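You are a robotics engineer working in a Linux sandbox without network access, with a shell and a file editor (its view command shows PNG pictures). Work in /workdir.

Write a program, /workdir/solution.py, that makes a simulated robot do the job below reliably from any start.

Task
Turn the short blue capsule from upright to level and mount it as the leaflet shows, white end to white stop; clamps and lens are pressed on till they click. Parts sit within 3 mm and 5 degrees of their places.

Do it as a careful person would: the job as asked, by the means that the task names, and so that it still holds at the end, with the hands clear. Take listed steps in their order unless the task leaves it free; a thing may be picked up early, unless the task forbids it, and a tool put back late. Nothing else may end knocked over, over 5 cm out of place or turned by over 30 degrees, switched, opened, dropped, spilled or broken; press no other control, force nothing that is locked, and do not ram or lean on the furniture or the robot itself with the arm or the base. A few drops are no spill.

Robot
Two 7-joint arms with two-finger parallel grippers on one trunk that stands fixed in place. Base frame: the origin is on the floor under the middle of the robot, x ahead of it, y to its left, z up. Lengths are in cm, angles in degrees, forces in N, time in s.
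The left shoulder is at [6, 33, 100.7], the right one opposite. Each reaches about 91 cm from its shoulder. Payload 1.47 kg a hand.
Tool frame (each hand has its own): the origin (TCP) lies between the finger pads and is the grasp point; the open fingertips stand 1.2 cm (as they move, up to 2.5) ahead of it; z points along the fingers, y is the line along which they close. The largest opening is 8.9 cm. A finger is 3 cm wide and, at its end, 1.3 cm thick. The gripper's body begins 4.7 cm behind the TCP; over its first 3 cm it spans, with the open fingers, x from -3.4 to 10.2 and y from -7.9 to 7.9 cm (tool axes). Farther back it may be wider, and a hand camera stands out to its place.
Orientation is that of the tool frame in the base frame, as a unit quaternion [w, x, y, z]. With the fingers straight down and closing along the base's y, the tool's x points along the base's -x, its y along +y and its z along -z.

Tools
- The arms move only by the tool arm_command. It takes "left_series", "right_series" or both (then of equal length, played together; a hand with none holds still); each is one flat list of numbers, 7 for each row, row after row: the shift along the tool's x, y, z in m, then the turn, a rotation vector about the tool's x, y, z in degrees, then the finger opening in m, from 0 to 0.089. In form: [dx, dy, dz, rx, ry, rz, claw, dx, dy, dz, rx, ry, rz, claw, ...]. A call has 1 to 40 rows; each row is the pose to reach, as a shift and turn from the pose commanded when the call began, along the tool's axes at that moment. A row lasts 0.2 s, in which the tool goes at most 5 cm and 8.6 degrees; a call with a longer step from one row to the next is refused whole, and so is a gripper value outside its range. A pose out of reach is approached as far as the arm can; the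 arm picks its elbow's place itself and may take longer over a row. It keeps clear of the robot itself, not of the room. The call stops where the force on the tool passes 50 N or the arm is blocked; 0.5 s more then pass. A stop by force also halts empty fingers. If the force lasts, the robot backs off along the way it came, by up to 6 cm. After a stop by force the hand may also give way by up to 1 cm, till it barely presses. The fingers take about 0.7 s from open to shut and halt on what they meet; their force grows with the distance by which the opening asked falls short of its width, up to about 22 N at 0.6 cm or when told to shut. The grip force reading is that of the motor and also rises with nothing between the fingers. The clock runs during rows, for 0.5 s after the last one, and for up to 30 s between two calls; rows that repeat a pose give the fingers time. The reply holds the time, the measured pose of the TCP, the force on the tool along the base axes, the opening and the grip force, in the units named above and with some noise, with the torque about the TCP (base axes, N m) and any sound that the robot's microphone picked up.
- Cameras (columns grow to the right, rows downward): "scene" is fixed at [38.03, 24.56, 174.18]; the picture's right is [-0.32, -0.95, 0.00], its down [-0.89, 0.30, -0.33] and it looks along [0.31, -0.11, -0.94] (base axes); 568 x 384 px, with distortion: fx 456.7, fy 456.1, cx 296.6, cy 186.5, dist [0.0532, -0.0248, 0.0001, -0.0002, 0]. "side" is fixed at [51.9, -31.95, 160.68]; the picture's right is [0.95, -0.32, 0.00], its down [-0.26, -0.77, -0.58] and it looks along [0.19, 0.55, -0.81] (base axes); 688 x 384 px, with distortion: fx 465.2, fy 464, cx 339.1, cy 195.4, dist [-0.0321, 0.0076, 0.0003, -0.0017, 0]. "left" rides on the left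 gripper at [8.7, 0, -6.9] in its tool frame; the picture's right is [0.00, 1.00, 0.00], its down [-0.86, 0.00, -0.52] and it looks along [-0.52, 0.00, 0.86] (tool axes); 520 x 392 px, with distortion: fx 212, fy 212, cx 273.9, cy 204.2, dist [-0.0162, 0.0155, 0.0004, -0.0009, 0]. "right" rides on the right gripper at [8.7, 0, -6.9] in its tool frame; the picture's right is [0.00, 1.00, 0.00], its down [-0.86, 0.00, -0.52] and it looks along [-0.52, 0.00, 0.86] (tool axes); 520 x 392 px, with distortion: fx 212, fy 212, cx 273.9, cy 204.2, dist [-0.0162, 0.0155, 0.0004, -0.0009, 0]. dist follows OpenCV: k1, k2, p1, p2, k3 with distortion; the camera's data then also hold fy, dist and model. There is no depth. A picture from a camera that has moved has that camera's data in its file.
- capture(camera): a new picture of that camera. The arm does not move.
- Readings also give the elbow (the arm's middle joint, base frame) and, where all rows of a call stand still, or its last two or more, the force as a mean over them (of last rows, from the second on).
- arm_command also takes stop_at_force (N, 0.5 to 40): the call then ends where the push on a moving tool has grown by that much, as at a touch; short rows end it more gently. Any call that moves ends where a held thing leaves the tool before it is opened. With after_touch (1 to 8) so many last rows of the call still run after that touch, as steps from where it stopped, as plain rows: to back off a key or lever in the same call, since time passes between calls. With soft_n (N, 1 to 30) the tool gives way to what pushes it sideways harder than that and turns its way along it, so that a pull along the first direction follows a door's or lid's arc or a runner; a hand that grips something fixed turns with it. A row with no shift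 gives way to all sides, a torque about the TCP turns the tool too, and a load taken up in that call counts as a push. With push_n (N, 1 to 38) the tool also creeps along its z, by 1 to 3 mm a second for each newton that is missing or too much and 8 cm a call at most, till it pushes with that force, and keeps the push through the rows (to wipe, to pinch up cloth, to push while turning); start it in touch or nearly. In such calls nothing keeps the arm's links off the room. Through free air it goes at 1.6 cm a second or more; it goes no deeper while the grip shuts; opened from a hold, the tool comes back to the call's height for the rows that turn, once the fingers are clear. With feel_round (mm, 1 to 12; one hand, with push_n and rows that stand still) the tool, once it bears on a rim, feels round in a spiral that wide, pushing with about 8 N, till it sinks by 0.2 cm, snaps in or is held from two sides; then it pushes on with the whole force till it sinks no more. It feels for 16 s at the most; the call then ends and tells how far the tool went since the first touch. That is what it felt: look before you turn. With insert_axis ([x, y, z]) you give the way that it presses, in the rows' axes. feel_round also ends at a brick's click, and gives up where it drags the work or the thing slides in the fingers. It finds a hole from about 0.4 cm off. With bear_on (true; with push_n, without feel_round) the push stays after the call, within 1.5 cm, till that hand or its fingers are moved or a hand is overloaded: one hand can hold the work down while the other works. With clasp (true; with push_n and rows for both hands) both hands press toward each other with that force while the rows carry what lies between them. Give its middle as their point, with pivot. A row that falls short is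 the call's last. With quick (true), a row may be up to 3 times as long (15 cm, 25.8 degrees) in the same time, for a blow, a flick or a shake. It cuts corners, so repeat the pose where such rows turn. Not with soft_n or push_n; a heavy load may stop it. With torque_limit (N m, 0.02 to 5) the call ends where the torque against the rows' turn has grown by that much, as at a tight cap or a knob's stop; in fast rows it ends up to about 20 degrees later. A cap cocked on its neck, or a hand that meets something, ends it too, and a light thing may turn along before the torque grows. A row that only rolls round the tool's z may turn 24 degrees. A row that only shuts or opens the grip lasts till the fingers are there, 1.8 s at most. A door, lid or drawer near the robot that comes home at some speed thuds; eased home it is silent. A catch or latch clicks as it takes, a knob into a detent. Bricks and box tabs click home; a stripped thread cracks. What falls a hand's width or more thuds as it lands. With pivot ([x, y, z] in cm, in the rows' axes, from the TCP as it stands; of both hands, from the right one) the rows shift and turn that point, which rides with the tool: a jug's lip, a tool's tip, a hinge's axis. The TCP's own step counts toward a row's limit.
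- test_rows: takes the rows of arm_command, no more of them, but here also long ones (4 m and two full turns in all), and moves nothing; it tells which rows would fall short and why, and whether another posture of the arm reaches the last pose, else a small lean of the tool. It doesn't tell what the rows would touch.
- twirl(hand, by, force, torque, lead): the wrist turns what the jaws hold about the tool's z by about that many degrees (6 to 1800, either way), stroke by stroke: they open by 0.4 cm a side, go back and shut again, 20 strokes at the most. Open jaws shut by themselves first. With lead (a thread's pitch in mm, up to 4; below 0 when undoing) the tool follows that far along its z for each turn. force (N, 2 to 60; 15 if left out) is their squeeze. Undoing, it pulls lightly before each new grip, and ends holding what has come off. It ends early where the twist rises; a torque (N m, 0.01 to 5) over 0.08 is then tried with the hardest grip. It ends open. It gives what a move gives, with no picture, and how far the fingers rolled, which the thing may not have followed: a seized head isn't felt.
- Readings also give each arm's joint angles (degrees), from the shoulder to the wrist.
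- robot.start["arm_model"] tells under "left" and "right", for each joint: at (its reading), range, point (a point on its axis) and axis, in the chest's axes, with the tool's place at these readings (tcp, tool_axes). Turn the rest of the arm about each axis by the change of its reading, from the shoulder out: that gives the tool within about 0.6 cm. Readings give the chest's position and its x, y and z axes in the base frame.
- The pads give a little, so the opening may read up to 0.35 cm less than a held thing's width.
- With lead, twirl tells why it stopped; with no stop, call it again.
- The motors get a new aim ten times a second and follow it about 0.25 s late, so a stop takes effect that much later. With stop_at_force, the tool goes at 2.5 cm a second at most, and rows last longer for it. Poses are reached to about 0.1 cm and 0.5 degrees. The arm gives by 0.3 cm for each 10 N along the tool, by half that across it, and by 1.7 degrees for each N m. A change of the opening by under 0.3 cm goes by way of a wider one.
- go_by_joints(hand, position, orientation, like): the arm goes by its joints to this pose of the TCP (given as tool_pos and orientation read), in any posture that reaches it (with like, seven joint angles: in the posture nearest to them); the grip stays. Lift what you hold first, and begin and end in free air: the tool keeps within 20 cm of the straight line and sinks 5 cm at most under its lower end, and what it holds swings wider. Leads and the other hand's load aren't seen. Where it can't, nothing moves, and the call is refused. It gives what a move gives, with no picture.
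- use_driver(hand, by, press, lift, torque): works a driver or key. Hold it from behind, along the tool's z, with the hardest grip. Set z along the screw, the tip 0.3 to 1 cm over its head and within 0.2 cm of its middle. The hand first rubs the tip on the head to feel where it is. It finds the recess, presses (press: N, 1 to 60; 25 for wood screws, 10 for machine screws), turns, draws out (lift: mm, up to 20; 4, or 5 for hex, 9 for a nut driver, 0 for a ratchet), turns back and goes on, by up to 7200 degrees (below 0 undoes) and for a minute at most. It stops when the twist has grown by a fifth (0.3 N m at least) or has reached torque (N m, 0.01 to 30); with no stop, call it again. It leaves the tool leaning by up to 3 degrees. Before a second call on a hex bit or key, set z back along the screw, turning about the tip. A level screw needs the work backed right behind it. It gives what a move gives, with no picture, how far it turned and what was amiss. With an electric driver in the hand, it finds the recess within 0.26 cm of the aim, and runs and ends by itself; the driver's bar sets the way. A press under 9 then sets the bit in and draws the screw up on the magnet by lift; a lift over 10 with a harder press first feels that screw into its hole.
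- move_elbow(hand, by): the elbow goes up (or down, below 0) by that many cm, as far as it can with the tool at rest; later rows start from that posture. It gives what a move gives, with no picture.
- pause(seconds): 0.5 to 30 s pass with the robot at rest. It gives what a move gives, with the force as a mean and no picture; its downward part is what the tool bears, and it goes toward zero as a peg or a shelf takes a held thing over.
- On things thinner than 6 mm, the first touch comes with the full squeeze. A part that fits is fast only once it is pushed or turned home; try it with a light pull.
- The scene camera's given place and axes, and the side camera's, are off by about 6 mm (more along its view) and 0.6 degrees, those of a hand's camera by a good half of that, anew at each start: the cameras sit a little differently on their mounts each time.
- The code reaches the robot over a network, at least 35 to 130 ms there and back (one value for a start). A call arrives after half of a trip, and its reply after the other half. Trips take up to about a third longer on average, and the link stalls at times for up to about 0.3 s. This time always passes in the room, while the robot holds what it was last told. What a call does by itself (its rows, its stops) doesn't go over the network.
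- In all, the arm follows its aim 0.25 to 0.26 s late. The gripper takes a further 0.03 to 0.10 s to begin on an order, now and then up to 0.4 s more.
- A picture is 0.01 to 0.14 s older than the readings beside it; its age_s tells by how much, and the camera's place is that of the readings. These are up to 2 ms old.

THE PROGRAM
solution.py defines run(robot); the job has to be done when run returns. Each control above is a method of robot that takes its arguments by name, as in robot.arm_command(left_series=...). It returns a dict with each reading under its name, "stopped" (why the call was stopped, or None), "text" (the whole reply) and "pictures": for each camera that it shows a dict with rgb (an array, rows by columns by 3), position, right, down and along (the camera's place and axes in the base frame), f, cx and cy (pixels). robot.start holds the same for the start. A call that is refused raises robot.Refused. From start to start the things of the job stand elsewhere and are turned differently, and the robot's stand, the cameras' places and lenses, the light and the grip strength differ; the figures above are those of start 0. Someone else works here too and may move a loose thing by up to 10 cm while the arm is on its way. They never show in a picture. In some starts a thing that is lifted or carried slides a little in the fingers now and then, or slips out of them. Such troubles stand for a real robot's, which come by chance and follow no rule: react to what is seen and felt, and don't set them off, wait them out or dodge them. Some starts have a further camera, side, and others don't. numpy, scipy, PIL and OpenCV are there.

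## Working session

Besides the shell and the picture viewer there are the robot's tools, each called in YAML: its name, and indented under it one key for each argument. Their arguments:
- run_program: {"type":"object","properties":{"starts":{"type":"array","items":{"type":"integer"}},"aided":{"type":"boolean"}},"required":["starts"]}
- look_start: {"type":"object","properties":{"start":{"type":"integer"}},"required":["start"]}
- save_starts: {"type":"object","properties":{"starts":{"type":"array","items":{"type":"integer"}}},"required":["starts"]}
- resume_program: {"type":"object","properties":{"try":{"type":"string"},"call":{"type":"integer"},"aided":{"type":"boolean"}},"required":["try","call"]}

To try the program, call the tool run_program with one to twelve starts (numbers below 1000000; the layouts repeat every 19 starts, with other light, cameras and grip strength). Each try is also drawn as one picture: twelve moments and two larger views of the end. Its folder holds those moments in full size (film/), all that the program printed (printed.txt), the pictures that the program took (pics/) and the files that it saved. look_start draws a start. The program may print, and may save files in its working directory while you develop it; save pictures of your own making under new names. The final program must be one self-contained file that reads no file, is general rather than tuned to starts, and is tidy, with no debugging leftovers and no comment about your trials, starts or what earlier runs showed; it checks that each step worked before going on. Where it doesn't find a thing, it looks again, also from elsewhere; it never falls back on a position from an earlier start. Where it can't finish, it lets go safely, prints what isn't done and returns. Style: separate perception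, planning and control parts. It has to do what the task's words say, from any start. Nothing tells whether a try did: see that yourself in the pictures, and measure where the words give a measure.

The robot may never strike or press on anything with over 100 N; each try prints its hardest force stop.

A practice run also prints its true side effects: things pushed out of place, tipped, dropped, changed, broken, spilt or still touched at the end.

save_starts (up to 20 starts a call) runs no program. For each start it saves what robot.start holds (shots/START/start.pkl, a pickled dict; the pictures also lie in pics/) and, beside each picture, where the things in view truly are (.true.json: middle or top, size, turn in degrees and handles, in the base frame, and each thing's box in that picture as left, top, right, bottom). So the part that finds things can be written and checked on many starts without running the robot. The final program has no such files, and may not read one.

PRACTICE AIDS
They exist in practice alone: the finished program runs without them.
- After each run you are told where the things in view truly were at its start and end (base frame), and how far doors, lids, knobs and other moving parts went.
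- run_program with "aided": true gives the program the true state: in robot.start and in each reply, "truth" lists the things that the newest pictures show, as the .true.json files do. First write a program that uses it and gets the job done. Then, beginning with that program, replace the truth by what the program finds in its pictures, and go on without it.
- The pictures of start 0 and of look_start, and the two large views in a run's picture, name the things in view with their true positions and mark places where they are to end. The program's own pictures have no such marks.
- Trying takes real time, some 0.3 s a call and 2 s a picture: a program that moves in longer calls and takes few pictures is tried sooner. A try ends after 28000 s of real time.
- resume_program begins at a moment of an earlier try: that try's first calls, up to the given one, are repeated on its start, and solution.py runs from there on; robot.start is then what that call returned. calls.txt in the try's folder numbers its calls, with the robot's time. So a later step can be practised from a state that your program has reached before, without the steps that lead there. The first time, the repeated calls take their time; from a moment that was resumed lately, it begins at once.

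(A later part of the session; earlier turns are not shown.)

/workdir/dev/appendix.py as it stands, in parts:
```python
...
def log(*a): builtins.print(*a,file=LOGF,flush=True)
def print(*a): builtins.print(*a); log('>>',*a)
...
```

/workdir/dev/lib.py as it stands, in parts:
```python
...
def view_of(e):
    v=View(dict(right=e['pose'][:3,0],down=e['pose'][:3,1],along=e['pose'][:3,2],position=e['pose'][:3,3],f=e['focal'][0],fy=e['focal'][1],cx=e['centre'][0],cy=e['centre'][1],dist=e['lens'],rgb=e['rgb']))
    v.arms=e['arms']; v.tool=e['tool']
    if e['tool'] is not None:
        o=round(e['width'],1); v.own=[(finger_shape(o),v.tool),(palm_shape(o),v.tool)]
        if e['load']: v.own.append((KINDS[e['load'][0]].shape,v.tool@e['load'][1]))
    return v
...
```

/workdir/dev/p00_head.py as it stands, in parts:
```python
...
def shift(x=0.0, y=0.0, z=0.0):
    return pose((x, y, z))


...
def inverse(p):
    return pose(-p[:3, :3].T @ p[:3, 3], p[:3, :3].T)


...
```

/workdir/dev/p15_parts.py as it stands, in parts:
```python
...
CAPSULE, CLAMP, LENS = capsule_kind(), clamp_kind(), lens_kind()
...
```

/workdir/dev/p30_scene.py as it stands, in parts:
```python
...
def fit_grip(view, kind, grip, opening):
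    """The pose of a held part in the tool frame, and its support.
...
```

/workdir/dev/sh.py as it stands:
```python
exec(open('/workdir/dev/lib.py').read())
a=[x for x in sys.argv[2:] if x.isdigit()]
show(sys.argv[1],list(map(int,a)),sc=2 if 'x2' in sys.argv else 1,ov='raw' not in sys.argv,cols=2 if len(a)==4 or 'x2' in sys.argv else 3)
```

run_program:
  starts: [303,302,307,309,115,133,301,312,313,314,315,316]
  aided: false

```text
start 303: the program ran to its end; ended at 355 s after 194 calls; force stops 0; side effects: none; picture: runs/036_start303/film.png
truly, at the start (base frame, cm): capsule bracket middle [69.2, 0.5, 76.6], turned 43.0 degrees; short blue capsule middle [60.8, -29.2, 82.5], turned -146.0 degrees; black strap clamp middle [61.3, 27.8, 77.5], turned -86.0 degrees; black strap clamp middle [74.5, 18.4, 77.5], turned -50.0 degrees; orange lens middle [67.8, 20.5, 75.1], turned 1.0 degrees
truly, at the end (base frame, cm): capsule bracket middle [69.1, 0.6, 76.6], turned 43.0 degrees; short blue capsule middle [69.2, 0.6, 78.5], turned 43.0 degrees; black strap clamp middle [72.5, 3.7, 78.4], turned -137.0 degrees; black strap clamp middle [65.7, -2.5, 78.4], turned 43.0 degrees; orange lens middle [69.2, 0.6, 81.5], turned 44.0 degrees
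Done: capsule, both clamps and lens are mounted.

start 302: the program ran to its end; ended at 957 s after 518 calls; force stops 0; side effects: none; picture: runs/036_start302/film.png
truly, at the start (base frame, cm): capsule bracket middle [70.8, -2.8, 76.6], turned -64.0 degrees; short blue capsule middle [54.7, -11.9, 82.5], turned -153.0 degrees; black strap clamp middle [61.1, 20.5, 77.5], turned -69.0 degrees; black strap clamp middle [73.4, 25.3, 77.5], turned -70.0 degrees; orange lens middle [56.1, 4.7, 75.1], turned 107.0 degrees
truly, at the end (base frame, cm): capsule bracket middle [70.9, -2.7, 76.6], turned -64.0 degrees; short blue capsule middle [70.9, -2.6, 78.5], turned -64.0 degrees; black strap clamp middle [68.8, 1.4, 78.4], turned 116.0 degrees; black strap clamp middle [72.9, -6.8, 78.4], turned -64.0 degrees; orange lens middle [70.9, -2.6, 81.5], turned -156.0 degrees
Trouble: the capsule slipped out of the fingers.
Trouble: the capsule slipped out of the fingers.
Trouble: the lens slipped out of the fingers.
Done: capsule, both clamps and lens are mounted.

start 307: the program ran to its end; ended at 488 s after 261 calls; force stops 0; side effects: none; picture: runs/036_start307/film.png
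truly, at the start (base frame, cm): capsule bracket middle [71.6, -10.0, 76.6], turned 31.0 degrees; short blue capsule middle [55.1, -27.5, 82.5], turned 178.0 degrees; black strap clamp middle [67.7, 31.4, 77.5], turned -112.0 degrees; black strap clamp middle [62.0, 15.3, 77.5], turned -49.0 degrees; orange lens middle [71.7, 4.1, 75.1], turned -178.0 degrees
truly, at the end (base frame, cm): capsule bracket middle [71.5, -9.8, 76.6], turned 32.0 degrees; short blue capsule middle [71.6, -9.8, 78.5], turned 32.0 degrees; black strap clamp middle [67.6, -12.2, 78.4], turned -148.0 degrees; black strap clamp middle [75.4, -7.4, 78.4], turned 32.0 degrees; orange lens middle [71.6, -9.8, 81.5], turned -157.0 degrees
Done: capsule, both clamps and lens are mounted.

start 309: the program ran to its end; ended at 402 s after 218 calls; force stops 0; side effects: none; picture: runs/036_start309/film.png
truly, at the start (base frame, cm): capsule bracket middle [61.0, -2.2, 76.6], turned -99.0 degrees; short blue capsule middle [70.4, -23.1, 82.5], turned -159.0 degrees; black strap clamp middle [74.4, 27.5, 77.5], turned -71.0 degrees; black strap clamp middle [66.2, 16.3, 77.5], turned -62.0 degrees; orange lens middle [73.7, -7.0, 75.1], turned 7.0 degrees
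truly, at the end (base frame, cm): capsule bracket middle [61.1, -2.4, 76.6], turned -99.0 degrees; short blue capsule middle [61.2, -2.5, 78.5], turned -99.0 degrees; black strap clamp middle [60.4, -6.9, 78.4], turned -99.0 degrees; black strap clamp middle [61.9, 2.2, 78.4], turned -99.0 degrees; orange lens middle [61.2, -2.5, 81.5], turned 5.0 degrees
Trouble: the lens is no longer where it was.
Done: capsule, both clamps and lens are mounted.

start 115: the program ran to its end; ended at 303 s after 164 calls; force stops 0; side effects: none; picture: runs/036_start115/film.png
truly, at the start (base frame, cm): capsule bracket middle [69.3, -12.3, 76.6], turned 156.0 degrees; short blue capsule middle [71.8, -38.5, 82.5], turned 174.0 degrees; black strap clamp middle [64.6, 20.5, 77.5], turned -126.0 degrees; black strap clamp middle [64.8, 5.7, 77.5], turned -111.0 degrees; orange lens middle [75.3, 18.4, 75.1], turned 23.0 degrees
truly, at the end (base frame, cm): capsule bracket middle [69.4, -12.3, 76.6], turned 156.0 degrees; short blue capsule middle [69.3, -12.4, 78.5], turned 156.0 degrees; black strap clamp middle [65.2, -10.4, 78.4], turned -24.0 degrees; black strap clamp middle [73.5, -14.2, 78.4], turned 156.0 degrees; orange lens middle [69.3, -12.4, 81.5], turned 7.0 degrees
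Done: capsule, both clamps and lens are mounted.

start 133: the program ran to its end; ended at 291 s after 159 calls; force stops 0; side effects: none; picture: runs/036_start133/film.png
truly, at the start (base frame, cm): capsule bracket middle [71.2, 9.4, 76.6], turned 128.0 degrees; short blue capsule middle [60.4, -7.0, 82.5], turned -173.0 degrees; black strap clamp middle [66.9, 38.8, 77.5], turned -77.0 degrees; black strap clamp middle [63.8, 25.6, 77.5], turned -88.0 degrees; orange lens middle [68.0, 46.0, 75.1], turned -35.0 degrees
truly, at the end (base frame, cm): capsule bracket middle [71.3, 9.5, 76.6], turned 128.0 degrees; short blue capsule middle [71.2, 9.5, 78.5], turned 128.0 degrees; black strap clamp middle [68.5, 13.1, 78.4], turned -52.0 degrees; black strap clamp middle [74.1, 5.8, 78.4], turned 128.0 degrees; orange lens middle [71.2, 9.5, 81.5], turned -76.0 degrees
Done: capsule, both clamps and lens are mounted.

start 301: the program ran to its end; ended at 302 s after 169 calls; force stops 0; side effects: none; picture: runs/036_start301/film.png
truly, at the start (base frame, cm): capsule bracket middle [63.2, -5.0, 76.6], turned -143.0 degrees; short blue capsule middle [54.6, -24.9, 82.5], turned -170.0 degrees; black strap clamp middle [74.9, 18.5, 77.5], turned -69.0 degrees; black strap clamp middle [61.0, 10.8, 77.5], turned -82.0 degrees; orange lens middle [69.5, -19.0, 75.1], turned -3.0 degrees
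truly, at the end (base frame, cm): capsule bracket middle [63.4, -4.9, 76.6], turned -143.0 degrees; short blue capsule middle [63.4, -4.8, 78.5], turned -143.0 degrees; black strap clamp middle [67.0, -2.1, 78.4], turned 37.0 degrees; black strap clamp middle [59.7, -7.7, 78.4], turned 37.0 degrees; orange lens middle [63.4, -4.8, 81.5], turned 0.0 degrees
Done: capsule, both clamps and lens are mounted.

start 312: the program ran to its end; ended at 464 s after 246 calls; force stops 0; side effects: none; picture: runs/036_start312/film.png
truly, at the start (base frame, cm): capsule bracket middle [73.7, -14.5, 76.6], turned 170.0 degrees; short blue capsule middle [74.1, -33.8, 82.5], turned 159.0 degrees; black strap clamp middle [71.8, 27.2, 77.5], turned -61.0 degrees; black strap clamp middle [79.8, 3.3, 77.5], turned -69.0 degrees; orange lens middle [74.7, 12.7, 75.1], turned -70.0 degrees
truly, at the end (base frame, cm): capsule bracket middle [73.7, -14.5, 76.6], turned 170.0 degrees; short blue capsule middle [73.7, -14.6, 78.5], turned 170.0 degrees; black strap clamp middle [69.2, -13.8, 78.4], turned -10.0 degrees; black strap clamp middle [78.3, -15.3, 78.4], turned -10.0 degrees; orange lens middle [73.7, -14.6, 81.5], turned -63.0 degrees
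Trouble: the capsule is no longer where it was.
Done: capsule, both clamps and lens are mounted.

start 313: the program ran to its end; ended at 426 s after 243 calls; force stops 0; side effects: none; picture: runs/036_start313/film.png
truly, at the start (base frame, cm): capsule bracket middle [73.0, -11.8, 76.6], turned 27.0 degrees; short blue capsule middle [62.2, -27.2, 82.5], turned -159.0 degrees; black strap clamp middle [68.6, 26.3, 77.5], turned -81.0 degrees; black strap clamp middle [60.9, 17.3, 77.5], turned -55.0 degrees; orange lens middle [68.4, 3.3, 75.1], turned 84.0 degrees
truly, at the end (base frame, cm): capsule bracket middle [73.0, -11.9, 76.6], turned 27.0 degrees; short blue capsule middle [73.0, -12.0, 78.5], turned 27.0 degrees; black strap clamp middle [68.9, -14.0, 78.4], turned -153.0 degrees; black strap clamp middle [77.2, -9.9, 78.4], turned -153.0 degrees; orange lens middle [73.0, -12.0, 81.5], turned 67.0 degrees
Done: capsule, both clamps and lens are mounted.

start 314: the program ran to its end; ended at 476 s after 259 calls; force stops 0; side effects: none; picture: runs/036_start314/film.png
truly, at the start (base frame, cm): capsule bracket middle [67.8, -7.5, 76.6], turned 45.0 degrees; short blue capsule middle [61.2, -23.5, 82.5], turned 178.0 degrees; black strap clamp middle [72.8, 26.7, 77.5], turned -125.0 degrees; black strap clamp middle [62.2, 24.6, 77.5], turned -69.0 degrees; orange lens middle [69.8, 11.4, 75.1], turned -91.0 degrees
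truly, at the end (base frame, cm): capsule bracket middle [67.7, -7.6, 76.6], turned 45.0 degrees; short blue capsule middle [67.6, -7.6, 78.5], turned 45.0 degrees; black strap clamp middle [64.4, -10.8, 78.4], turned 45.0 degrees; black strap clamp middle [70.9, -4.3, 78.4], turned 45.0 degrees; orange lens middle [67.6, -7.6, 81.5], turned -101.0 degrees
Done: capsule, both clamps and lens are mounted.

start 315: the program ran to its end; ended at 411 s after 230 calls; force stops 0; side effects: none; picture: runs/036_start315/film.png
truly, at the start (base frame, cm): capsule bracket middle [68.6, 14.5, 76.6], turned -17.0 degrees; short blue capsule middle [73.2, -23.6, 82.5], turned 142.0 degrees; black strap clamp middle [64.8, 32.0, 77.5], turned -103.0 degrees; black strap clamp middle [62.0, 26.7, 77.5], turned -71.0 degrees; orange lens middle [79.1, -0.6, 75.1], turned -2.0 degrees
truly, at the end (base frame, cm): capsule bracket middle [68.9, 14.6, 76.6], turned -17.0 degrees; short blue capsule middle [68.8, 14.6, 78.5], turned -17.0 degrees; black strap clamp middle [64.5, 15.9, 78.4], turned -17.0 degrees; black strap clamp middle [73.3, 13.2, 78.4], turned 163.0 degrees; orange lens middle [68.8, 14.6, 81.5], turned 13.0 degrees
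Trouble: the capsule is not where the grasp was planned.
Done: capsule, both clamps and lens are mounted.

start 316: the program ran to its end; ended at 400 s after 230 calls; force stops 0; side effects: none; picture: runs/036_start316/film.png
truly, at the start (base frame, cm): capsule bracket middle [72.7, -16.3, 76.6], turned -49.0 degrees; short blue capsule middle [55.6, -24.0, 82.5], turned 157.0 degrees; black strap clamp middle [61.9, 22.6, 77.5], turned -71.0 degrees; black strap clamp middle [55.5, -2.5, 77.5], turned -52.0 degrees; orange lens middle [63.3, 1.2, 75.1], turned -49.0 degrees
truly, at the end (base frame, cm): capsule bracket middle [72.8, -16.1, 76.6], turned -49.0 degrees; short blue capsule middle [72.7, -16.1, 78.5], turned -49.0 degrees; black strap clamp middle [75.9, -19.6, 78.4], turned -48.0 degrees; black strap clamp middle [69.8, -12.7, 78.4], turned 132.0 degrees; orange lens middle [72.7, -16.1, 81.5], turned -115.0 degrees
Done: capsule, both clamps and lens are mounted.
```

```bash
cd /workdir/runs; grep -n "ROUTE\|>>\|SETTLED\|SEAT =\|SHOWS" 036_start302/log.txt | sed 's/q=\[[^]]*\]//g' | cut -c1-210; echo; grep -n -A22 "== set_down" 036_start303/log.txt | head -26 | cut -c1-170; grep -c REFUSED 036_*/log.txt; grep -h "heard.*thud" 036_*/log.txt | cut -c1-200
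```

```text
43:ROUTE capsule left g30 c=0.3  at [ 54.85 -11.92  82.48] up[1. 0. 0.] -> left g30 c=0.4  at [ 59.83 -27.4   82.48] up[1. 0. 0.] DOWN 4.1s
101:ROUTE capsule right g30 c=0.1  at [ 59.69 -28.02  82.48] up[1. 0. 0.] -> right g30 c=0.0  at [ 59.83 -27.    76.22] up[0. 0. 1.] DOWN 2.1s
136:>> Trouble: the capsule slipped out of the fingers.
163:    SETTLED capsule [ 60.21 -29.55  76.82] [-0.    0.93  0.38] 
164:ROUTE capsule right g186 c=0.0  at [ 60.21 -29.55  76.82] up[-0.   0.9  0.4] -> right g186 c=0.8  at [ 60.03 -17.65  82.48] up[1. 0. 0.] DOWN 2.1s
204:ROUTE capsule right g21 c=0.6  at [ 59.73 -17.56  82.48] up[1. 0. 0.] -> right g21 c=0.0  at [ 59.83 -27.    76.22] up[0. 0. 1.] DOWN 1.9s
260:ROUTE capsule left g3 c=0.1  at [ 59.63 -26.85  76.22] up[0. 0. 1.] -> left g3 c=0.1  at [70.67 -2.6  78.08] up[0. 0. 1.] SEAT 2.3s
286:>> Trouble: the capsule slipped out of the fingers.
315:    SETTLED capsule [70.75 -2.89 78.69] [-0.01 -1.    0.03] 
316:ROUTE capsule right gPLUCK w5.1 gc2.3 c=0.0  at [70.75 -2.89 78.69] up[-0. -1.  0.] -> None DOWN 12.1s
362:ROUTE capsule left g33 c=0.3  at [ 59.87 -27.16  82.48] up[1. 0. 0.] -> left g33 c=0.3  at [ 59.83 -27.4   82.48] up[1. 0. 0.] DOWN 3.5s
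416:ROUTE capsule right g21 c=0.2  at [ 59.65 -27.59  82.48] up[1. 0. 0.] -> right g21 c=0.0  at [ 59.83 -27.    76.22] up[0. 0. 1.] DOWN 2.7s
467:ROUTE capsule left g5 c=0.0  at [ 59.71 -26.73  76.22] up[0. 0. 1.] -> left g5 c=0.1  at [70.89 -2.75 78.08] up[0. 0. 1.] SEAT 2.2s
508:   SEAT = True
515:    SHOWS capsule True
516:ROUTE clamp left g2 c=0.0  at [60.39 21.59 74.  ] up[0. 0. 1.] -> left g2 c=0.1  at [68.81  1.42 74.85] up[0. 0. 1.] SEAT 4.3s
564:   SEAT = True
571:    SHOWS clamp True
572:ROUTE clamp left g5 c=0.1  at [73.44 25.28 74.  ] up[0. 0. 1.] -> left g5 c=1.1  at [72.7  -6.98 74.85] up[0. 0. 1.] SEAT 1.2s
623:   SEAT = True
630:    SHOWS clamp True
631:ROUTE lens right g1 c=0.3  at [55.5   4.32 74.  ] up[0. 0. 1.] -> right g1 c=0.3  at [70.64 -2.78 80.42] up[0. 0. 1.] SEAT 7.7s
655:>> Trouble: the lens slipped out of the fingers.
681:    SETTLED lens [55.97  4.62 74.  ] [-0. -0.  1.] 
682:ROUTE lens right g2 c=0.3  at [55.97  4.62 74.  ] up[ 0. -0.  1.] -> right g2 c=0.5  at [70.84 -2.81 80.42] up[0. 0. 1.] SEAT 8.0s
736:   SEAT = False
777:   SEAT = True
783:    SHOWS lens True
786:>> Done: capsule, both clamps and lens are mounted.

61:== set_down
62-   #37 t=84.2 r rows4 {'stop_at_force': 9} at [ 60.25 -29.57  85.25] e[-0.02 -0.07 -0.05] F[-0.2  0.2 -1.3] w5.59   
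63-   #38 t=85.6 r rows4  at [ 60.21 -29.46  86.87] e[-0.06  0.04  0.03] F[ 0.1  0.4 -2.1] w5.59   
64-  look 9 right 0.0s 
65-    grip capsule d [ 0.08  0.    0.18  0.12  0.53 -0.15] 0.92  0.5s
66-   #40 t=88.5 r goj  at [ 65.42 -29.53  86.9 ] e[ 0.09  0.   -0.11] F[-0.1  0.7 -2.1] w5.59 q[ -3  19  -1 124 114  36  40]  
67-   #41 t=90.5 r goj  at [ 65.47 -29.79  86.98] e[-0.01 -0.16 -0.02] F[ 0.2  0.1 -1. ] w5.59 q[ -7  23  -3 118  92  49  52]  
68-   #42 t=91.7 r goj  at [ 65.7  -29.43  86.8 ] e[ 0.03  0.15 -0.15] F[ 1.3  0.2 -1.4] w5.59 q[ -8  29  -5 108  74  60  62]  
69-   #43 t=93.0 r goj  at [ 65.88 -29.27  86.95] e[0.01 0.08 0.12] F[ 0.2 -0.2 -1.9] w5.59 q[-7 35 -7 94 58 71 73]  
70-   #44 t=94.2 r goj  at [ 66.   -28.99  86.52] e[-0.05 -0.05 -0.08] F[ 0.8 -0.2 -0.9] w5.59 q[-5 42 -7 80 43 80 85]  
71-   #45 t=95.3 r goj  at [ 66.25 -28.43  85.79] e[ 0.07 -0.07  0.04] F[-0.2  0.1 -1.6] w5.59 q[-3 48 -4 66 28 86 96]  
72-   #46 t=96.4 r goj  at [ 66.26 -27.5   84.14] e[ 0.01  0.1  -0.02] F[ 0.1 -0.7 -1.3] w5.59 q[  2  52  -2  58  12  89 108]  
73-   #47 t=97.6 r goj  at [ 66.24 -26.73  81.94] e[-0.01 -0.03  0.  ] F[ 0.1  0.2 -1.7] w5.59 q[  9  55  -2  56  -3  88 122]  
74-   #48 t=98.8 r goj  at [ 60.58 -25.81  87.75] e[-0.01 -0.12 -0.01] F[ 0.6 -0.5 -0.5] w5.59 q[ 15  38   1  79 -20  86 142]  
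75-   #49 t=100.0 r rows3  at [ 60.54 -25.6   87.74] e[-0.05  0.09 -0.02] F[ 0.18  0.24 -1.4 ] w5.59   
76-  look 10 right 0.0s 
77-    grip capsule d [-0. -0.  0.  0.  0.  0.] 0.88  0.3s
78-   #51 t=105.7 r rows20 {'stop_at_force': 5} at [ 60.63 -25.68  79.33] e[0.04 0.01 0.07] F[ 0.4  0.4 -1.2] w5.59   
79-== touch_down
80-   #52 t=108.3 r rows16 {'stop_at_force': 3} at [ 60.59 -25.56  77.37] e[-0.04  0.12  1.55] F[-0.2  0.4 -1.9] w5.59  stopped in row 10 (right hand): the force on the t
81-   LOWER = 0.7477179556554745
82-   #53 t=109.3 r rows1  at [ 60.61 -25.57  77.39] e[ 0.02 -0.01  0.02] F[-0.14 -0.07  0.  ] w8.85   
83-   #54 t=111.5 r rows8  at [ 62.16 -23.    82.51] e[ 0.09  0.01 -0.09] F[-0.9 -0.2  0.3] w8.85   
036_start115/log.txt:0
036_start133/log.txt:0
036_start301/log.txt:0
036_start302/log.txt:0
036_start303/log.txt:0
036_start307/log.txt:0
036_start309/log.txt:0
036_start312/log.txt:0
036_start313/log.txt:0
036_start314/log.txt:0
036_start315/log.txt:0
036_start316/log.txt:0
```

View /workdir/runs/036_start302/film.png

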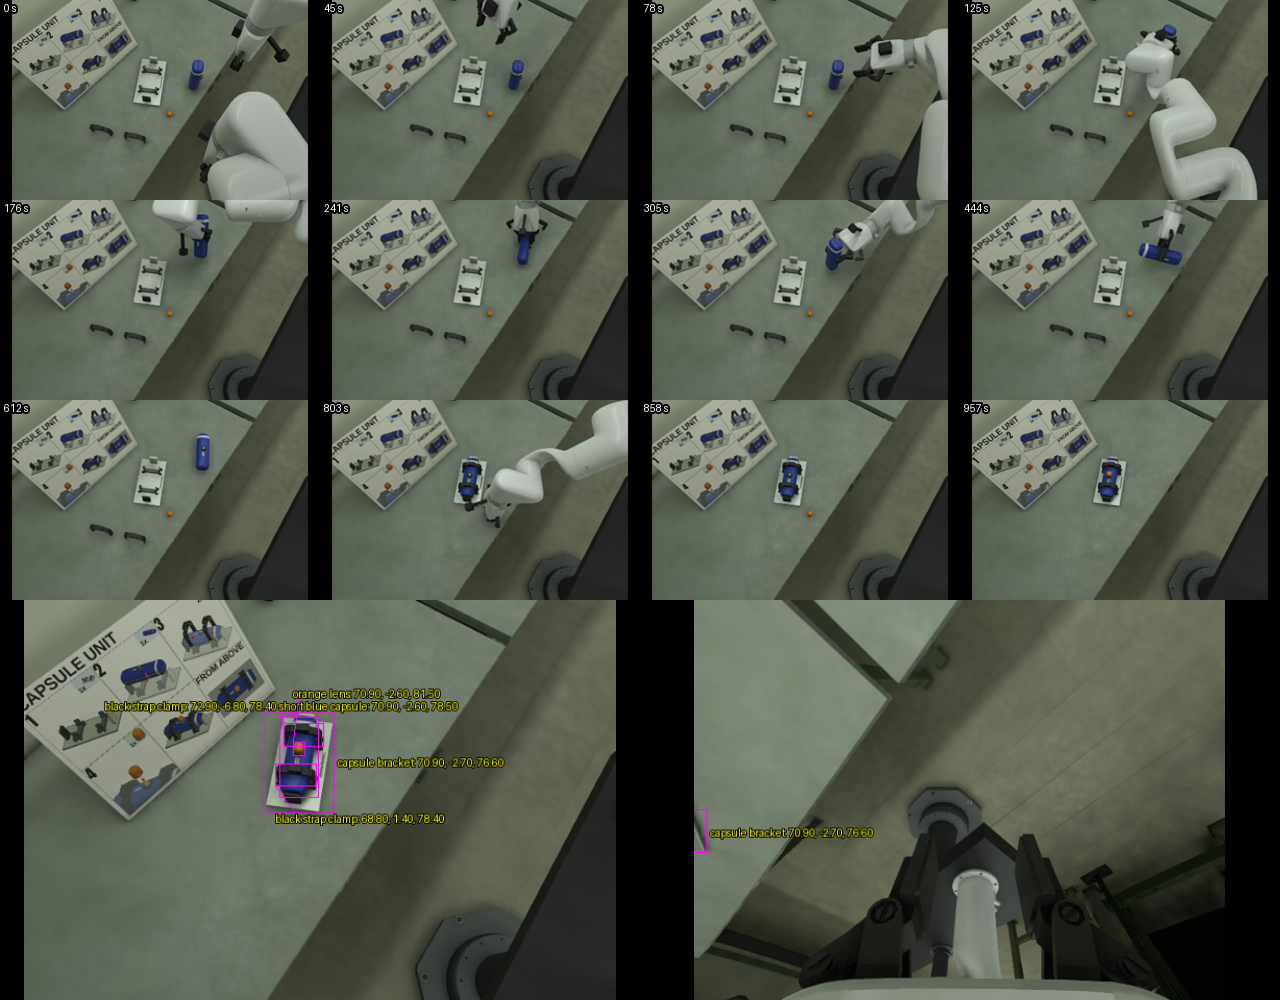

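```bash
cd /workdir/dev; cat tgrip.py; cat lib.py | head -40
```

```text
exec(open('lib.py').read())
E=collections.defaultdict(list)
for f in sorted(sum([glob.glob(f'/workdir/runs/{r}*/log.pkl') for r in sys.argv[1].split(',')],[])):
    L=pickle.load(open(f,'rb')); g=None
    for i,e in enumerate(L):
        if not e['load']: g=None; continue
        kind=KINDS[e['load'][0]]
        if sys.argv[2:] and kind.name not in sys.argv[2:]: continue
        if g is None: g=g0=e['load'][1]; seq=[]; E[kind.name].append((f.split('/')[-2],i,seq))
        v=view_of(e); gn,s=fit_grip(v,kind,g,round(e['width'],1))
        if s>0.4: g=gn
        if e['truth']:
            ts=[t for t in e['truth'] if t['name'].split()[-1]==kind.name]
            if not ts: continue
            def err(g):
                bel=apply(e['tool']@g,kind.shape.centre); t=min(ts,key=lambda t:np.linalg.norm(np.array(t['centre'])-bel)); return bel-t['centre']
        else:
            def err(g): return apply(e['tool']@g,kind.shape.centre)-apply(e['tool']@g0,kind.shape.centre)
        old=L[i+1]['load'][1] if i+1<len(L) and L[i+1]['load'] else g
        seq.append((*err(g),*err(old),s))
for k,v in E.items():
    a=np.concatenate([np.array(s).reshape(-1,7) for _,_,s in v]); a=a[np.abs(a[:,:3]).max(1)<2]
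    print(k,len(a),'rms new',np.sqrt((a[:,:3]**2).mean(0)),'old',np.sqrt((a[:,3:6]**2).mean(0)),'max',np.abs(a[:,:6]).max(0),'supp',np.percentile(a[:,6],[0,5,50]))
    for n,i,s in v:
        s=np.array(s).reshape(-1,7)
        if len(s) and np.abs(s[:,:3]).max()>0.35: print('  ',n,i,s[np.abs(s[:,:3]).max(1).argmax()])
import glob,pickle,json,sys,time
for f in sorted(glob.glob('/workdir/dev/p[0-9][0-9]_*.py')): exec(compile(open(f).read(),f,'exec'))
sys.path.insert(0,'/workdir/dev'); from mont import mont
np.set_printoptions(precision=2,suppress=True,linewidth=170)
def truth_of(s):
    th={}
    for f in glob.glob(f'/workdir/shots/{s}/pics/*.true.json'):
        for t in json.load(open(f))['things']: th[(t['name'],tuple(t['centre']))]=t
    return list(th.values())
def true_pose(t):
    c=t['centre']; n=t['name']
    if 'blue' in n:
        if t['tilt']>45: return shift(c[0],c[1],74)@turn('z',t['yaw']+180)@CAPSULE.stand
        return shift(*c)@turn('z',t['yaw'])@shift(z=-0.4)
    h={'bracket':2.6,'clamp':3.55,'lens':1.1,'leaflet':13.3}[n.split()[-1]]
    X=shift(c[0],c[1],c[2]-h)@turn('z',t['yaw'])
    return X@shift(0,-9.65)@LEAFLET.stand if n=='leaflet' else X
def overlay(v,items,sc=1,gam=0.7):
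    im=(255*np.clip(v.rgb[...,::-1]/230,0,1)**gam).astype('uint8')
    im=cv2.resize(im,None,fx=sc,fy=sc,interpolation=cv2.INTER_CUBIC)
    for sh,p in items:
        if p is None: continue
        i,o=sh.edges_from(apply(inverse(p),v.eye)); u=v.pixels(apply(p,sh.points[i])); u=u[v.inside(u)]
        for a in (u+0.5)*sc-0.5: cv2.circle(im,(int(a[0]*16),int(a[1]*16)),6,(0,0,255),-1,cv2.LINE_AA,4)
    return im
def calibrate(v,w,starts=True):
    tool=v.pose@inverse(CAMERA); w=round(w,1); res=[]
    for o in (grid((-.5,0,.5),(-.4,0,.4),[0]) if starts else [np.zeros(3)]):
        res.append(fit_edges(v,finger_shape(w),v.pose@pose(o)@inverse(CAMERA),v.pose,[.4]*3+[.3]*3,10,[(palm_shape(w),tool)],outline_only=True))
    p,sup=max(res,key=lambda r:r[1])
    return inverse(v.pose)@tool@inverse(p)@v.pose,sup

KINDS={k.name:k for k in (LEAFLET,BRACKET,CAPSULE,CLAMP,LENS)}
def load_log(n):
    n=str(n).split('_'); return pickle.load(open(glob.glob(f'/workdir/runs/{int(n[0]):03d}_'+('*' if len(n)==1 else 'start'+n[1])+'/log.pkl')[0],'rb'))
def view_of(e):
    v=View(dict(right=e['pose'][:3,0],down=e['pose'][:3,1],along=e['pose'][:3,2],position=e['pose'][:3,3],f=e['focal'][0],fy=e['focal'][1],cx=e['centre'][0],cy=e['centre'][1],dist=e['lens'],rgb=e['rgb']))
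    v.arms=e['arms']; v.tool=e['tool']
    if e['tool'] is not None:
        o=round(e['width'],1); v.own=[(finger_shape(o),v.tool),(palm_shape(o),v.tool)]
```

```bash
cd /workdir/dev; cat > tax.py <<'P'
exec(open('lib.py').read())
files=sorted(glob.glob(f'/workdir/runs/{sys.argv[1]}*/log.pkl'))[int(sys.argv[2])::2]
R=[]
for f in files:
    L=pickle.load(open(f,'rb')); n=0
    for i,e in enumerate(L[:-1]):
        if not e['load'] or e['load'][0]!='capsule' or not L[i+1]['load']: continue
        n+=1
        if n>3: break
        g=L[i+1]['load'][1]; v=view_of(e); out=[]
        # the truth lies lower (toward the plain end) than believed: believed = truth shifted toward the white end
        for d in (0,1,2,3,4.5,-3):
            t0=time.time(); gn,s=fit_grip(v,CAPSULE,g@shift(d),round(e['width'],1))
            if s<=0.4: gn=g@shift(d)
            err=np.linalg.norm((inverse(g)@gn)[:3,3]); out.append(f'{d}:{err:.1f}/{s:.2f}'); R.append((d,err,time.time()-t0))
        print(f.split('/')[-2],i,'up%.1f'%(e['tool']@g)[2,0],' '.join(out))
R=np.array(R)
for d in np.unique(R[:,0]): r=R[R[:,0]==d]; print(d,'bad',(r[:,1]>0.4).sum(),'of',len(r),'t %.1f'%r[:,2].mean())
P
export OMP_NUM_THREADS=1 OPENBLAS_NUM_THREADS=1; python tax.py 036 0 > n0.txt 2>&1 & python tax.py 036 1 > n1.txt 2>&1; wait; cat n0.txt n1.txt
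```

```text
036_start115 8 up1.0 0:0.0/0.83 1:0.0/0.86 2:0.1/0.83 3:3.0/0.25 4.5:4.5/0.15 -3:3.0/0.16
036_start115 9 up0.0 0:0.0/0.87 1:0.0/0.88 2:0.0/0.88 3:0.3/0.50 4.5:4.5/0.25 -3:3.0/0.26
036_start301 9 up1.0 0:0.0/0.72 1:0.0/0.76 2:0.0/0.76 3:3.0/0.26 4.5:4.5/0.15 -3:3.0/0.20
036_start301 10 up1.0 0:0.0/0.68 1:0.0/0.75 2:0.1/0.75 3:3.0/0.29 4.5:4.5/0.15 -3:3.0/0.23
036_start301 11 up-0.0 0:0.0/0.75 1:0.0/0.78 2:0.0/0.80 3:3.0/0.25 4.5:4.5/0.33 -3:3.0/0.19
036_start303 9 up1.0 0:0.0/0.93 1:0.0/0.92 2:0.5/0.54 3:0.5/0.57 4.5:4.5/0.14 -3:3.0/0.26
036_start303 15 up0.0 0:0.0/0.78 1:0.0/0.70 2:0.2/0.52 3:0.0/0.76 4.5:4.5/0.09 -3:3.3/0.57
036_start303 16 up0.0 0:0.0/0.75 1:0.1/0.54 2:0.0/0.75 3:3.0/0.26 4.5:4.5/0.15 -3:3.0/0.27
036_start309 9 up1.0 0:0.1/0.85 1:0.0/0.85 2:0.0/0.85 3:3.0/0.20 4.5:4.5/0.14 -3:3.0/0.20
036_start309 10 up0.0 0:0.0/0.86 1:0.1/0.84 2:0.6/0.56 3:0.3/0.50 4.5:4.2/0.52 -3:3.0/0.21
036_start313 9 up1.0 0:0.0/0.90 1:0.0/0.90 2:0.0/0.90 3:3.0/0.13 4.5:4.5/0.13 -3:3.0/0.28
036_start313 15 up0.0 0:0.0/0.83 1:0.0/0.73 2:2.3/0.53 3:2.3/0.53 4.5:4.5/0.15 -3:3.0/0.26
036_start313 16 up0.0 0:0.0/0.66 1:0.0/0.69 2:0.0/0.65 3:3.0/0.14 4.5:4.5/0.17 -3:3.0/0.20
036_start315 10 up1.0 0:0.0/0.69 1:0.0/0.72 2:0.0/0.73 3:3.0/0.29 4.5:4.5/0.34 -3:3.0/0.16
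036_start315 18 up0.0 0:0.0/0.61 1:0.1/0.73 2:0.0/0.71 3:2.6/0.53 4.5:3.8/0.41 -3:3.0/0.24
036_start315 19 up0.0 0:0.0/0.62 1:0.1/0.69 2:0.0/0.67 3:3.0/0.28 4.5:4.5/0.14 -3:3.0/0.25
-3.0 bad 16 of 16 t 3.7
0.0 bad 0 of 16 t 0.6
1.0 bad 0 of 16 t 2.6
2.0 bad 3 of 16 t 3.5
3.0 bad 13 of 16 t 3.7
4.5 bad 16 of 16 t 3.7
036_start133 9 up1.0 0:0.0/0.68 1:0.0/0.69 2:0.3/0.61 3:0.2/0.50 4.5:4.5/0.13 -3:3.0/0.19
036_start133 10 up0.0 0:0.0/0.84 1:0.0/0.83 2:0.0/0.84 3:0.9/0.44 4.5:4.5/0.15 -3:3.0/0.28
036_start302 10 up1.0 0:0.0/0.20 1:1.0/0.21 2:2.0/0.33 3:3.0/0.28 4.5:4.5/0.22 -3:3.0/0.86
036_start302 27 up0.0 0:0.0/0.73 1:0.1/0.71 2:1.6/0.60 3:2.1/0.60 4.5:3.8/0.41 -3:2.9/0.51
036_start302 35 up1.0 0:0.0/0.86 1:0.0/0.85 2:1.1/0.51 3:1.1/0.48 4.5:4.5/0.06 -3:3.0/0.17
036_start307 10 up1.0 0:0.0/0.90 1:0.0/0.90 2:0.2/0.90 3:3.0/0.34 4.5:4.5/0.23 -3:0.5/0.48
036_start307 16 up0.0 0:0.0/0.71 1:0.0/0.67 2:0.0/0.62 3:0.1/0.58 4.5:4.5/0.09 -3:3.0/0.22
036_start307 17 up-0.0 0:0.0/0.72 1:0.1/0.55 2:0.0/0.63 3:3.0/0.14 4.5:4.5/0.12 -3:3.0/0.27
036_start312 14 up-0.0 0:0.0/0.78 1:0.6/0.68 2:0.3/0.69 3:2.9/0.56 4.5:4.5/0.39 -3:0.2/0.73
036_start312 21 up1.0 0:0.0/0.82 1:0.0/0.82 2:0.0/0.83 3:3.0/0.40 4.5:4.5/0.11 -3:3.0/0.21
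036_start312 22 up0.0 0:0.0/0.84 1:0.1/0.86 2:0.1/0.83 3:0.4/0.59 4.5:4.5/0.34 -3:3.0/0.14
036_start314 8 up1.0 0:0.0/0.75 1:0.0/0.75 2:0.0/0.75 3:3.0/0.31 4.5:4.5/0.10 -3:3.0/0.16
036_start314 16 up1.0 0:0.0/0.68 1:0.0/0.75 2:0.0/0.69 3:3.0/0.21 4.5:4.5/0.38 -3:3.0/0.21
036_start314 17 up0.0 0:0.0/0.63 1:0.0/0.69 2:0.0/0.68 3:3.0/0.29 4.5:4.5/0.34 -3:3.0/0.22
036_start316 8 up1.0 0:0.0/0.94 1:0.1/0.95 2:0.1/0.95 3:3.0/0.25 4.5:4.5/0.28 -3:3.0/0.26
036_start316 14 up-0.0 0:0.0/0.68 1:0.0/0.74 2:0.0/0.66 3:3.0/0.36 4.5:4.5/0.09 -3:3.0/0.26
036_start316 15 up-0.0 0:0.0/0.70 1:0.0/0.78 2:0.0/0.69 3:3.0/0.07 4.5:4.5/0.08 -3:3.0/0.25
-3.0 bad 16 of 17 t 3.4
0.0 bad 0 of 17 t 0.7
1.0 bad 2 of 17 t 2.5
2.0 bad 3 of 17 t 3.6
3.0 bad 14 of 17 t 3.5
4.5 bad 17 of 17 t 3.6
```

```bash
cd /workdir/runs; sed -n '60,100p;116,137p' 036_start302/log.txt | sed 's/ e\[[^]]*\]//' | cut -c1-170; grep -H "grip capsule" 036_*/log.txt | awk '{s=$(NF-1); if (s<0.6) print}' | cut -c1-140; cd ../dev; python sh.py 36_302 9 10 11
```

```text
   #35 t=86.2 l rows12 {'stop_at_force': 6} at [ 49.37 -14.85  86.01] F[ 0.3 -0.4 -0.1] w8.89   
  look 8 left 0.7s 
    refine capsule [ 54.89 -11.95  82.48] d [ 0.    0.05 -0.04  0.  ] 0.93 
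   #37 t=89.8 l rows9 {'stop_at_force': 6} at [ 51.7  -13.48  84.52] F[-0.2  0.  -0.5] w8.89   
  look 9 left 0.8s 
    refine capsule [ 54.9  -11.8   82.48] d [ 0.    0.13 -0.08 -0.  ] 0.96 
   #39 t=93.4 l rows9 {'stop_at_force': 6} at [ 54.23 -12.13  83.33] F[ 0.6 -0.8  0.2] w8.89   
   #40 t=95.1 l rows1  at [ 54.19 -12.17  83.35] F[ 0.27 -0.44  1.46] w5.62   
== set_down
   #41 t=96.5 l rows4 {'stop_at_force': 9} at [ 54.03 -12.26  84.43] F[ 0.   0.6 -2.3] w5.62   
   #42 t=98.4 l rows4  at [ 54.33 -12.    86.54] F[-0.6 -0.7 -1.5] w5.62   
  look 10 left 0.0s 
    grip capsule d [  2.28   0.03   1.07  -0.26 -17.5    0.3 ] 0.20  4.8s
   #44 t=105.8 l goj  at [ 62.19 -12.24  86.45] F[-0.4 -0.7 -2. ] w5.62 q[ 56  54  -5  69 -65  65 -65]  
   #45 t=107.0 l goj  at [ 62.47 -12.73  86.36] F[ 0.  -0.5 -0.4] w5.62 q[ 52  60  -2  53 -45  71 -55]  
   #46 t=108.3 l goj  at [ 59.04 -13.5   85.11] F[ 0.6  0.2 -0.8] w5.62 q[ 51  58  -2  51 -29  74 -34]  
   #47 t=109.6 l goj  at [ 52.5  -14.82  84.05] F[ 0.4  0.8 -1.2] w5.62 q[ 51  48  -1  67 -14  67  -9]  
   #48 t=110.8 l goj  at [ 52.53 -17.08  83.51] F[-0.2  0.2 -0.6] w5.62 q[47 50 -2 65  4 63 10]  
   #49 t=111.9 l goj  at [ 53.37 -19.89  83.84] F[-0.3 -1.  -1.1] w5.62 q[44 52 -1 64 20 59 28]  
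   #50 t=113.1 l goj  at [ 54.88 -22.42  85.21] F[ 0.3 -0.8 -2.9] w5.62 q[42 52 -1 65 38 53 46]  
   #51 t=114.3 l goj  at [ 62.64 -22.85  86.52] F[0.2 0.7 2.6] w5.62 q[36 65  0 46 51 55 67]  
   #52 t=115.5 l goj  at [ 59.92 -26.69  93.86] F[ 0.   0.5 -1.2] w5.62 q[38 51  3 65 70 43 83]  
   #53 t=116.7 l rows3  at [ 59.83 -26.78  93.75] F[-0.34 -0.23 -1.69] w5.62   
  look 11 left 0.0s 
    grip capsule d [  2.49   0.04   0.87  -0.08 -24.29   0.31] 0.16  3.2s
   #55 t=124.5 l rows19 {'stop_at_force': 5} at [ 59.69 -26.61  86.49] F[-0.5  0.3  0.3] w5.62  stopped in row 16 (left hand): the force on the tool changed by as much as
== touch_down
   #56 t=126.1 l rows28 {'stop_at_force': 3} at [ 59.86 -26.56  86.47] F[-0.3 -0.5 -0.2] w5.62  stopped in row 5 (left hand): the force on the tool changed by as much as 
   LOWER = 5.58416636658265
   #57 t=127.1 l rows1  at [ 59.86 -26.56  86.46] F[ 0.16 -0.03  0.51] w8.84   
   #58 t=129.5 l rows9  at [ 59.88 -21.36  89.39] F[ 0.3  0.6 -0.4] w8.84   
   #59 t=131.7 l rows8  at [ 59.85 -21.54  99.83] F[-0.5  0.   1. ] w8.84   
== inspect
   #60 t=133.6 l goj  at [ 65.34  26.71 105.42] F[ 0.4 -0.3 -0.5] w8.84 q[-3 12 -2 95 35 64 41]  
   #61 t=135.2 l goj  at [ 34.23  61.48 107.43] F[ 0.2 -0.2  0. ] w8.84 q[-43 -15  -2 115   0  80   0]  
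   #62 t=137.5 r goj  at [ 47.87 -47.62 103.05] F[-0.2 -0.7  0.1] w8.89 q[-18 -15   3 126 -12  59 -65]  
   #63 t=139.6 r goj  at [ 52.09 -24.47  99.74] F[-0.7  0.  -0.7] w8.89 q[   9  -16    6  137  -23   37 -131]  
   #64 t=140.8 r rows3  at [ 52.09 -24.5   99.75] F[-0.14 -0.13 -0.35] w8.89   
  look 12 right 0.6s 
    search capsule 1.02 [ 59.94 -28.16  82.48]  0.2s
    refine capsule [ 59.69 -28.02  82.48] d [ 0.   -0.27  0.11  0.  ] 0.89 
  look 16 right 0.5s 
    refine capsule [ 59.75 -27.81  82.48] d [ 0.   -0.08 -0.03 -0.  ] 0.88 
   #77 t=164.4 r rows9 {'stop_at_force': 6} at [ 59.7  -24.32  84.37] F[ 0.  -0.2 -0.6] w8.89   
  look 17 right 0.0s 
    refine capsule [ 59.81 -27.87  82.48] d [ 0.    0.06 -0.06  0.  ] 0.90 
   #79 t=167.2 r rows9 {'stop_at_force': 6} at [ 59.87 -27.    82.96] F[0.1 0.6 0.5] w8.89   
   #80 t=168.9 r rows1  at [ 59.86 -26.99  83.03] F[ 0.09 -0.07  0.35] w5.62   
== set_down
   #81 t=170.5 r rows5 {'stop_at_force': 9} at [ 59.84 -26.95  84.47] F[ 0.4 -0.4 -0.7] w5.62   
   #82 t=171.9 r rows4  at [ 59.84 -26.9   85.89] F[-0.2 -0.3 -1.5] w5.62   
  look 18 right 0.0s 
    grip capsule d [-0.04  0.01  0.2  -0.08  0.93 -0.1 ] 0.85  0.2s
   #84 t=173.9 r goj  at [ 66.04 -27.05  86.03] F[-0.1  0.3 -2. ] w5.62 q[ 29  53  -7  70 -47  90 -52]  
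   #85 t=175.2 r goj  at [ 65.79 -26.94  86.17] F[-0.9 -0.2 -1.4] w5.62 q[ 23  59  -5  52 -33  99 -73]  
   #86 t=176.2 r goj  at [ 62.79 -26.59  85.07] F[ 0.1  0.  -1.7] w5.62 q[ 16  53  -1  58 -20  98 -84]  
   #87 t=177.3 r goj  at [ 62.63 -26.8   83.26] F[ 0.3 -0.3 -0.7] w5.62 q[  9  52  -1  60  -5  94 -98]  
   #88 t=178.4 r goj  at [ 65.72 -27.14  81.75] F[ 0.4 -0.3 -1.8] w5.62 q[   1   56    2   55    8   90 -113]  
   #89 t=180.6 r goj  at [ 60.17 -27.58  87.73] F[-0.2  0.4  0.4] w0.0 q[  -5   32    1   90   24   77 -133] stopped (right hand): the held thing left the tool; the comma
   #90 t=182.0 r rows1  at [ 60.18 -27.58  87.72] F[0.07 0.11 0.06] w8.88   
   #91 t=182.8 r rows1  at [ 60.18 -27.58  87.72] F[0.06 0.24 0.01] w8.88   
>> Trouble: the capsule slipped out of the fingers.
   #92 t=184.8 r rows7  at [ 60.06 -27.38  95.73] F[-0.3  0.5 -0.7] w8.88   
036_start302/log.txt:    grip capsule d [  2.28   0.03   1.07  -0.26 -17.5    0.3 ] 0.20  4.8s
036_start302/log.txt:    grip capsule d [  2.49   0.04   0.87  -0.08 -24.29   0.31] 0.16  3.2s
036_start315/log.txt:    grip capsule d [ 0. -0.  0.  0.  0.  0.] 0.59  1.7s
```

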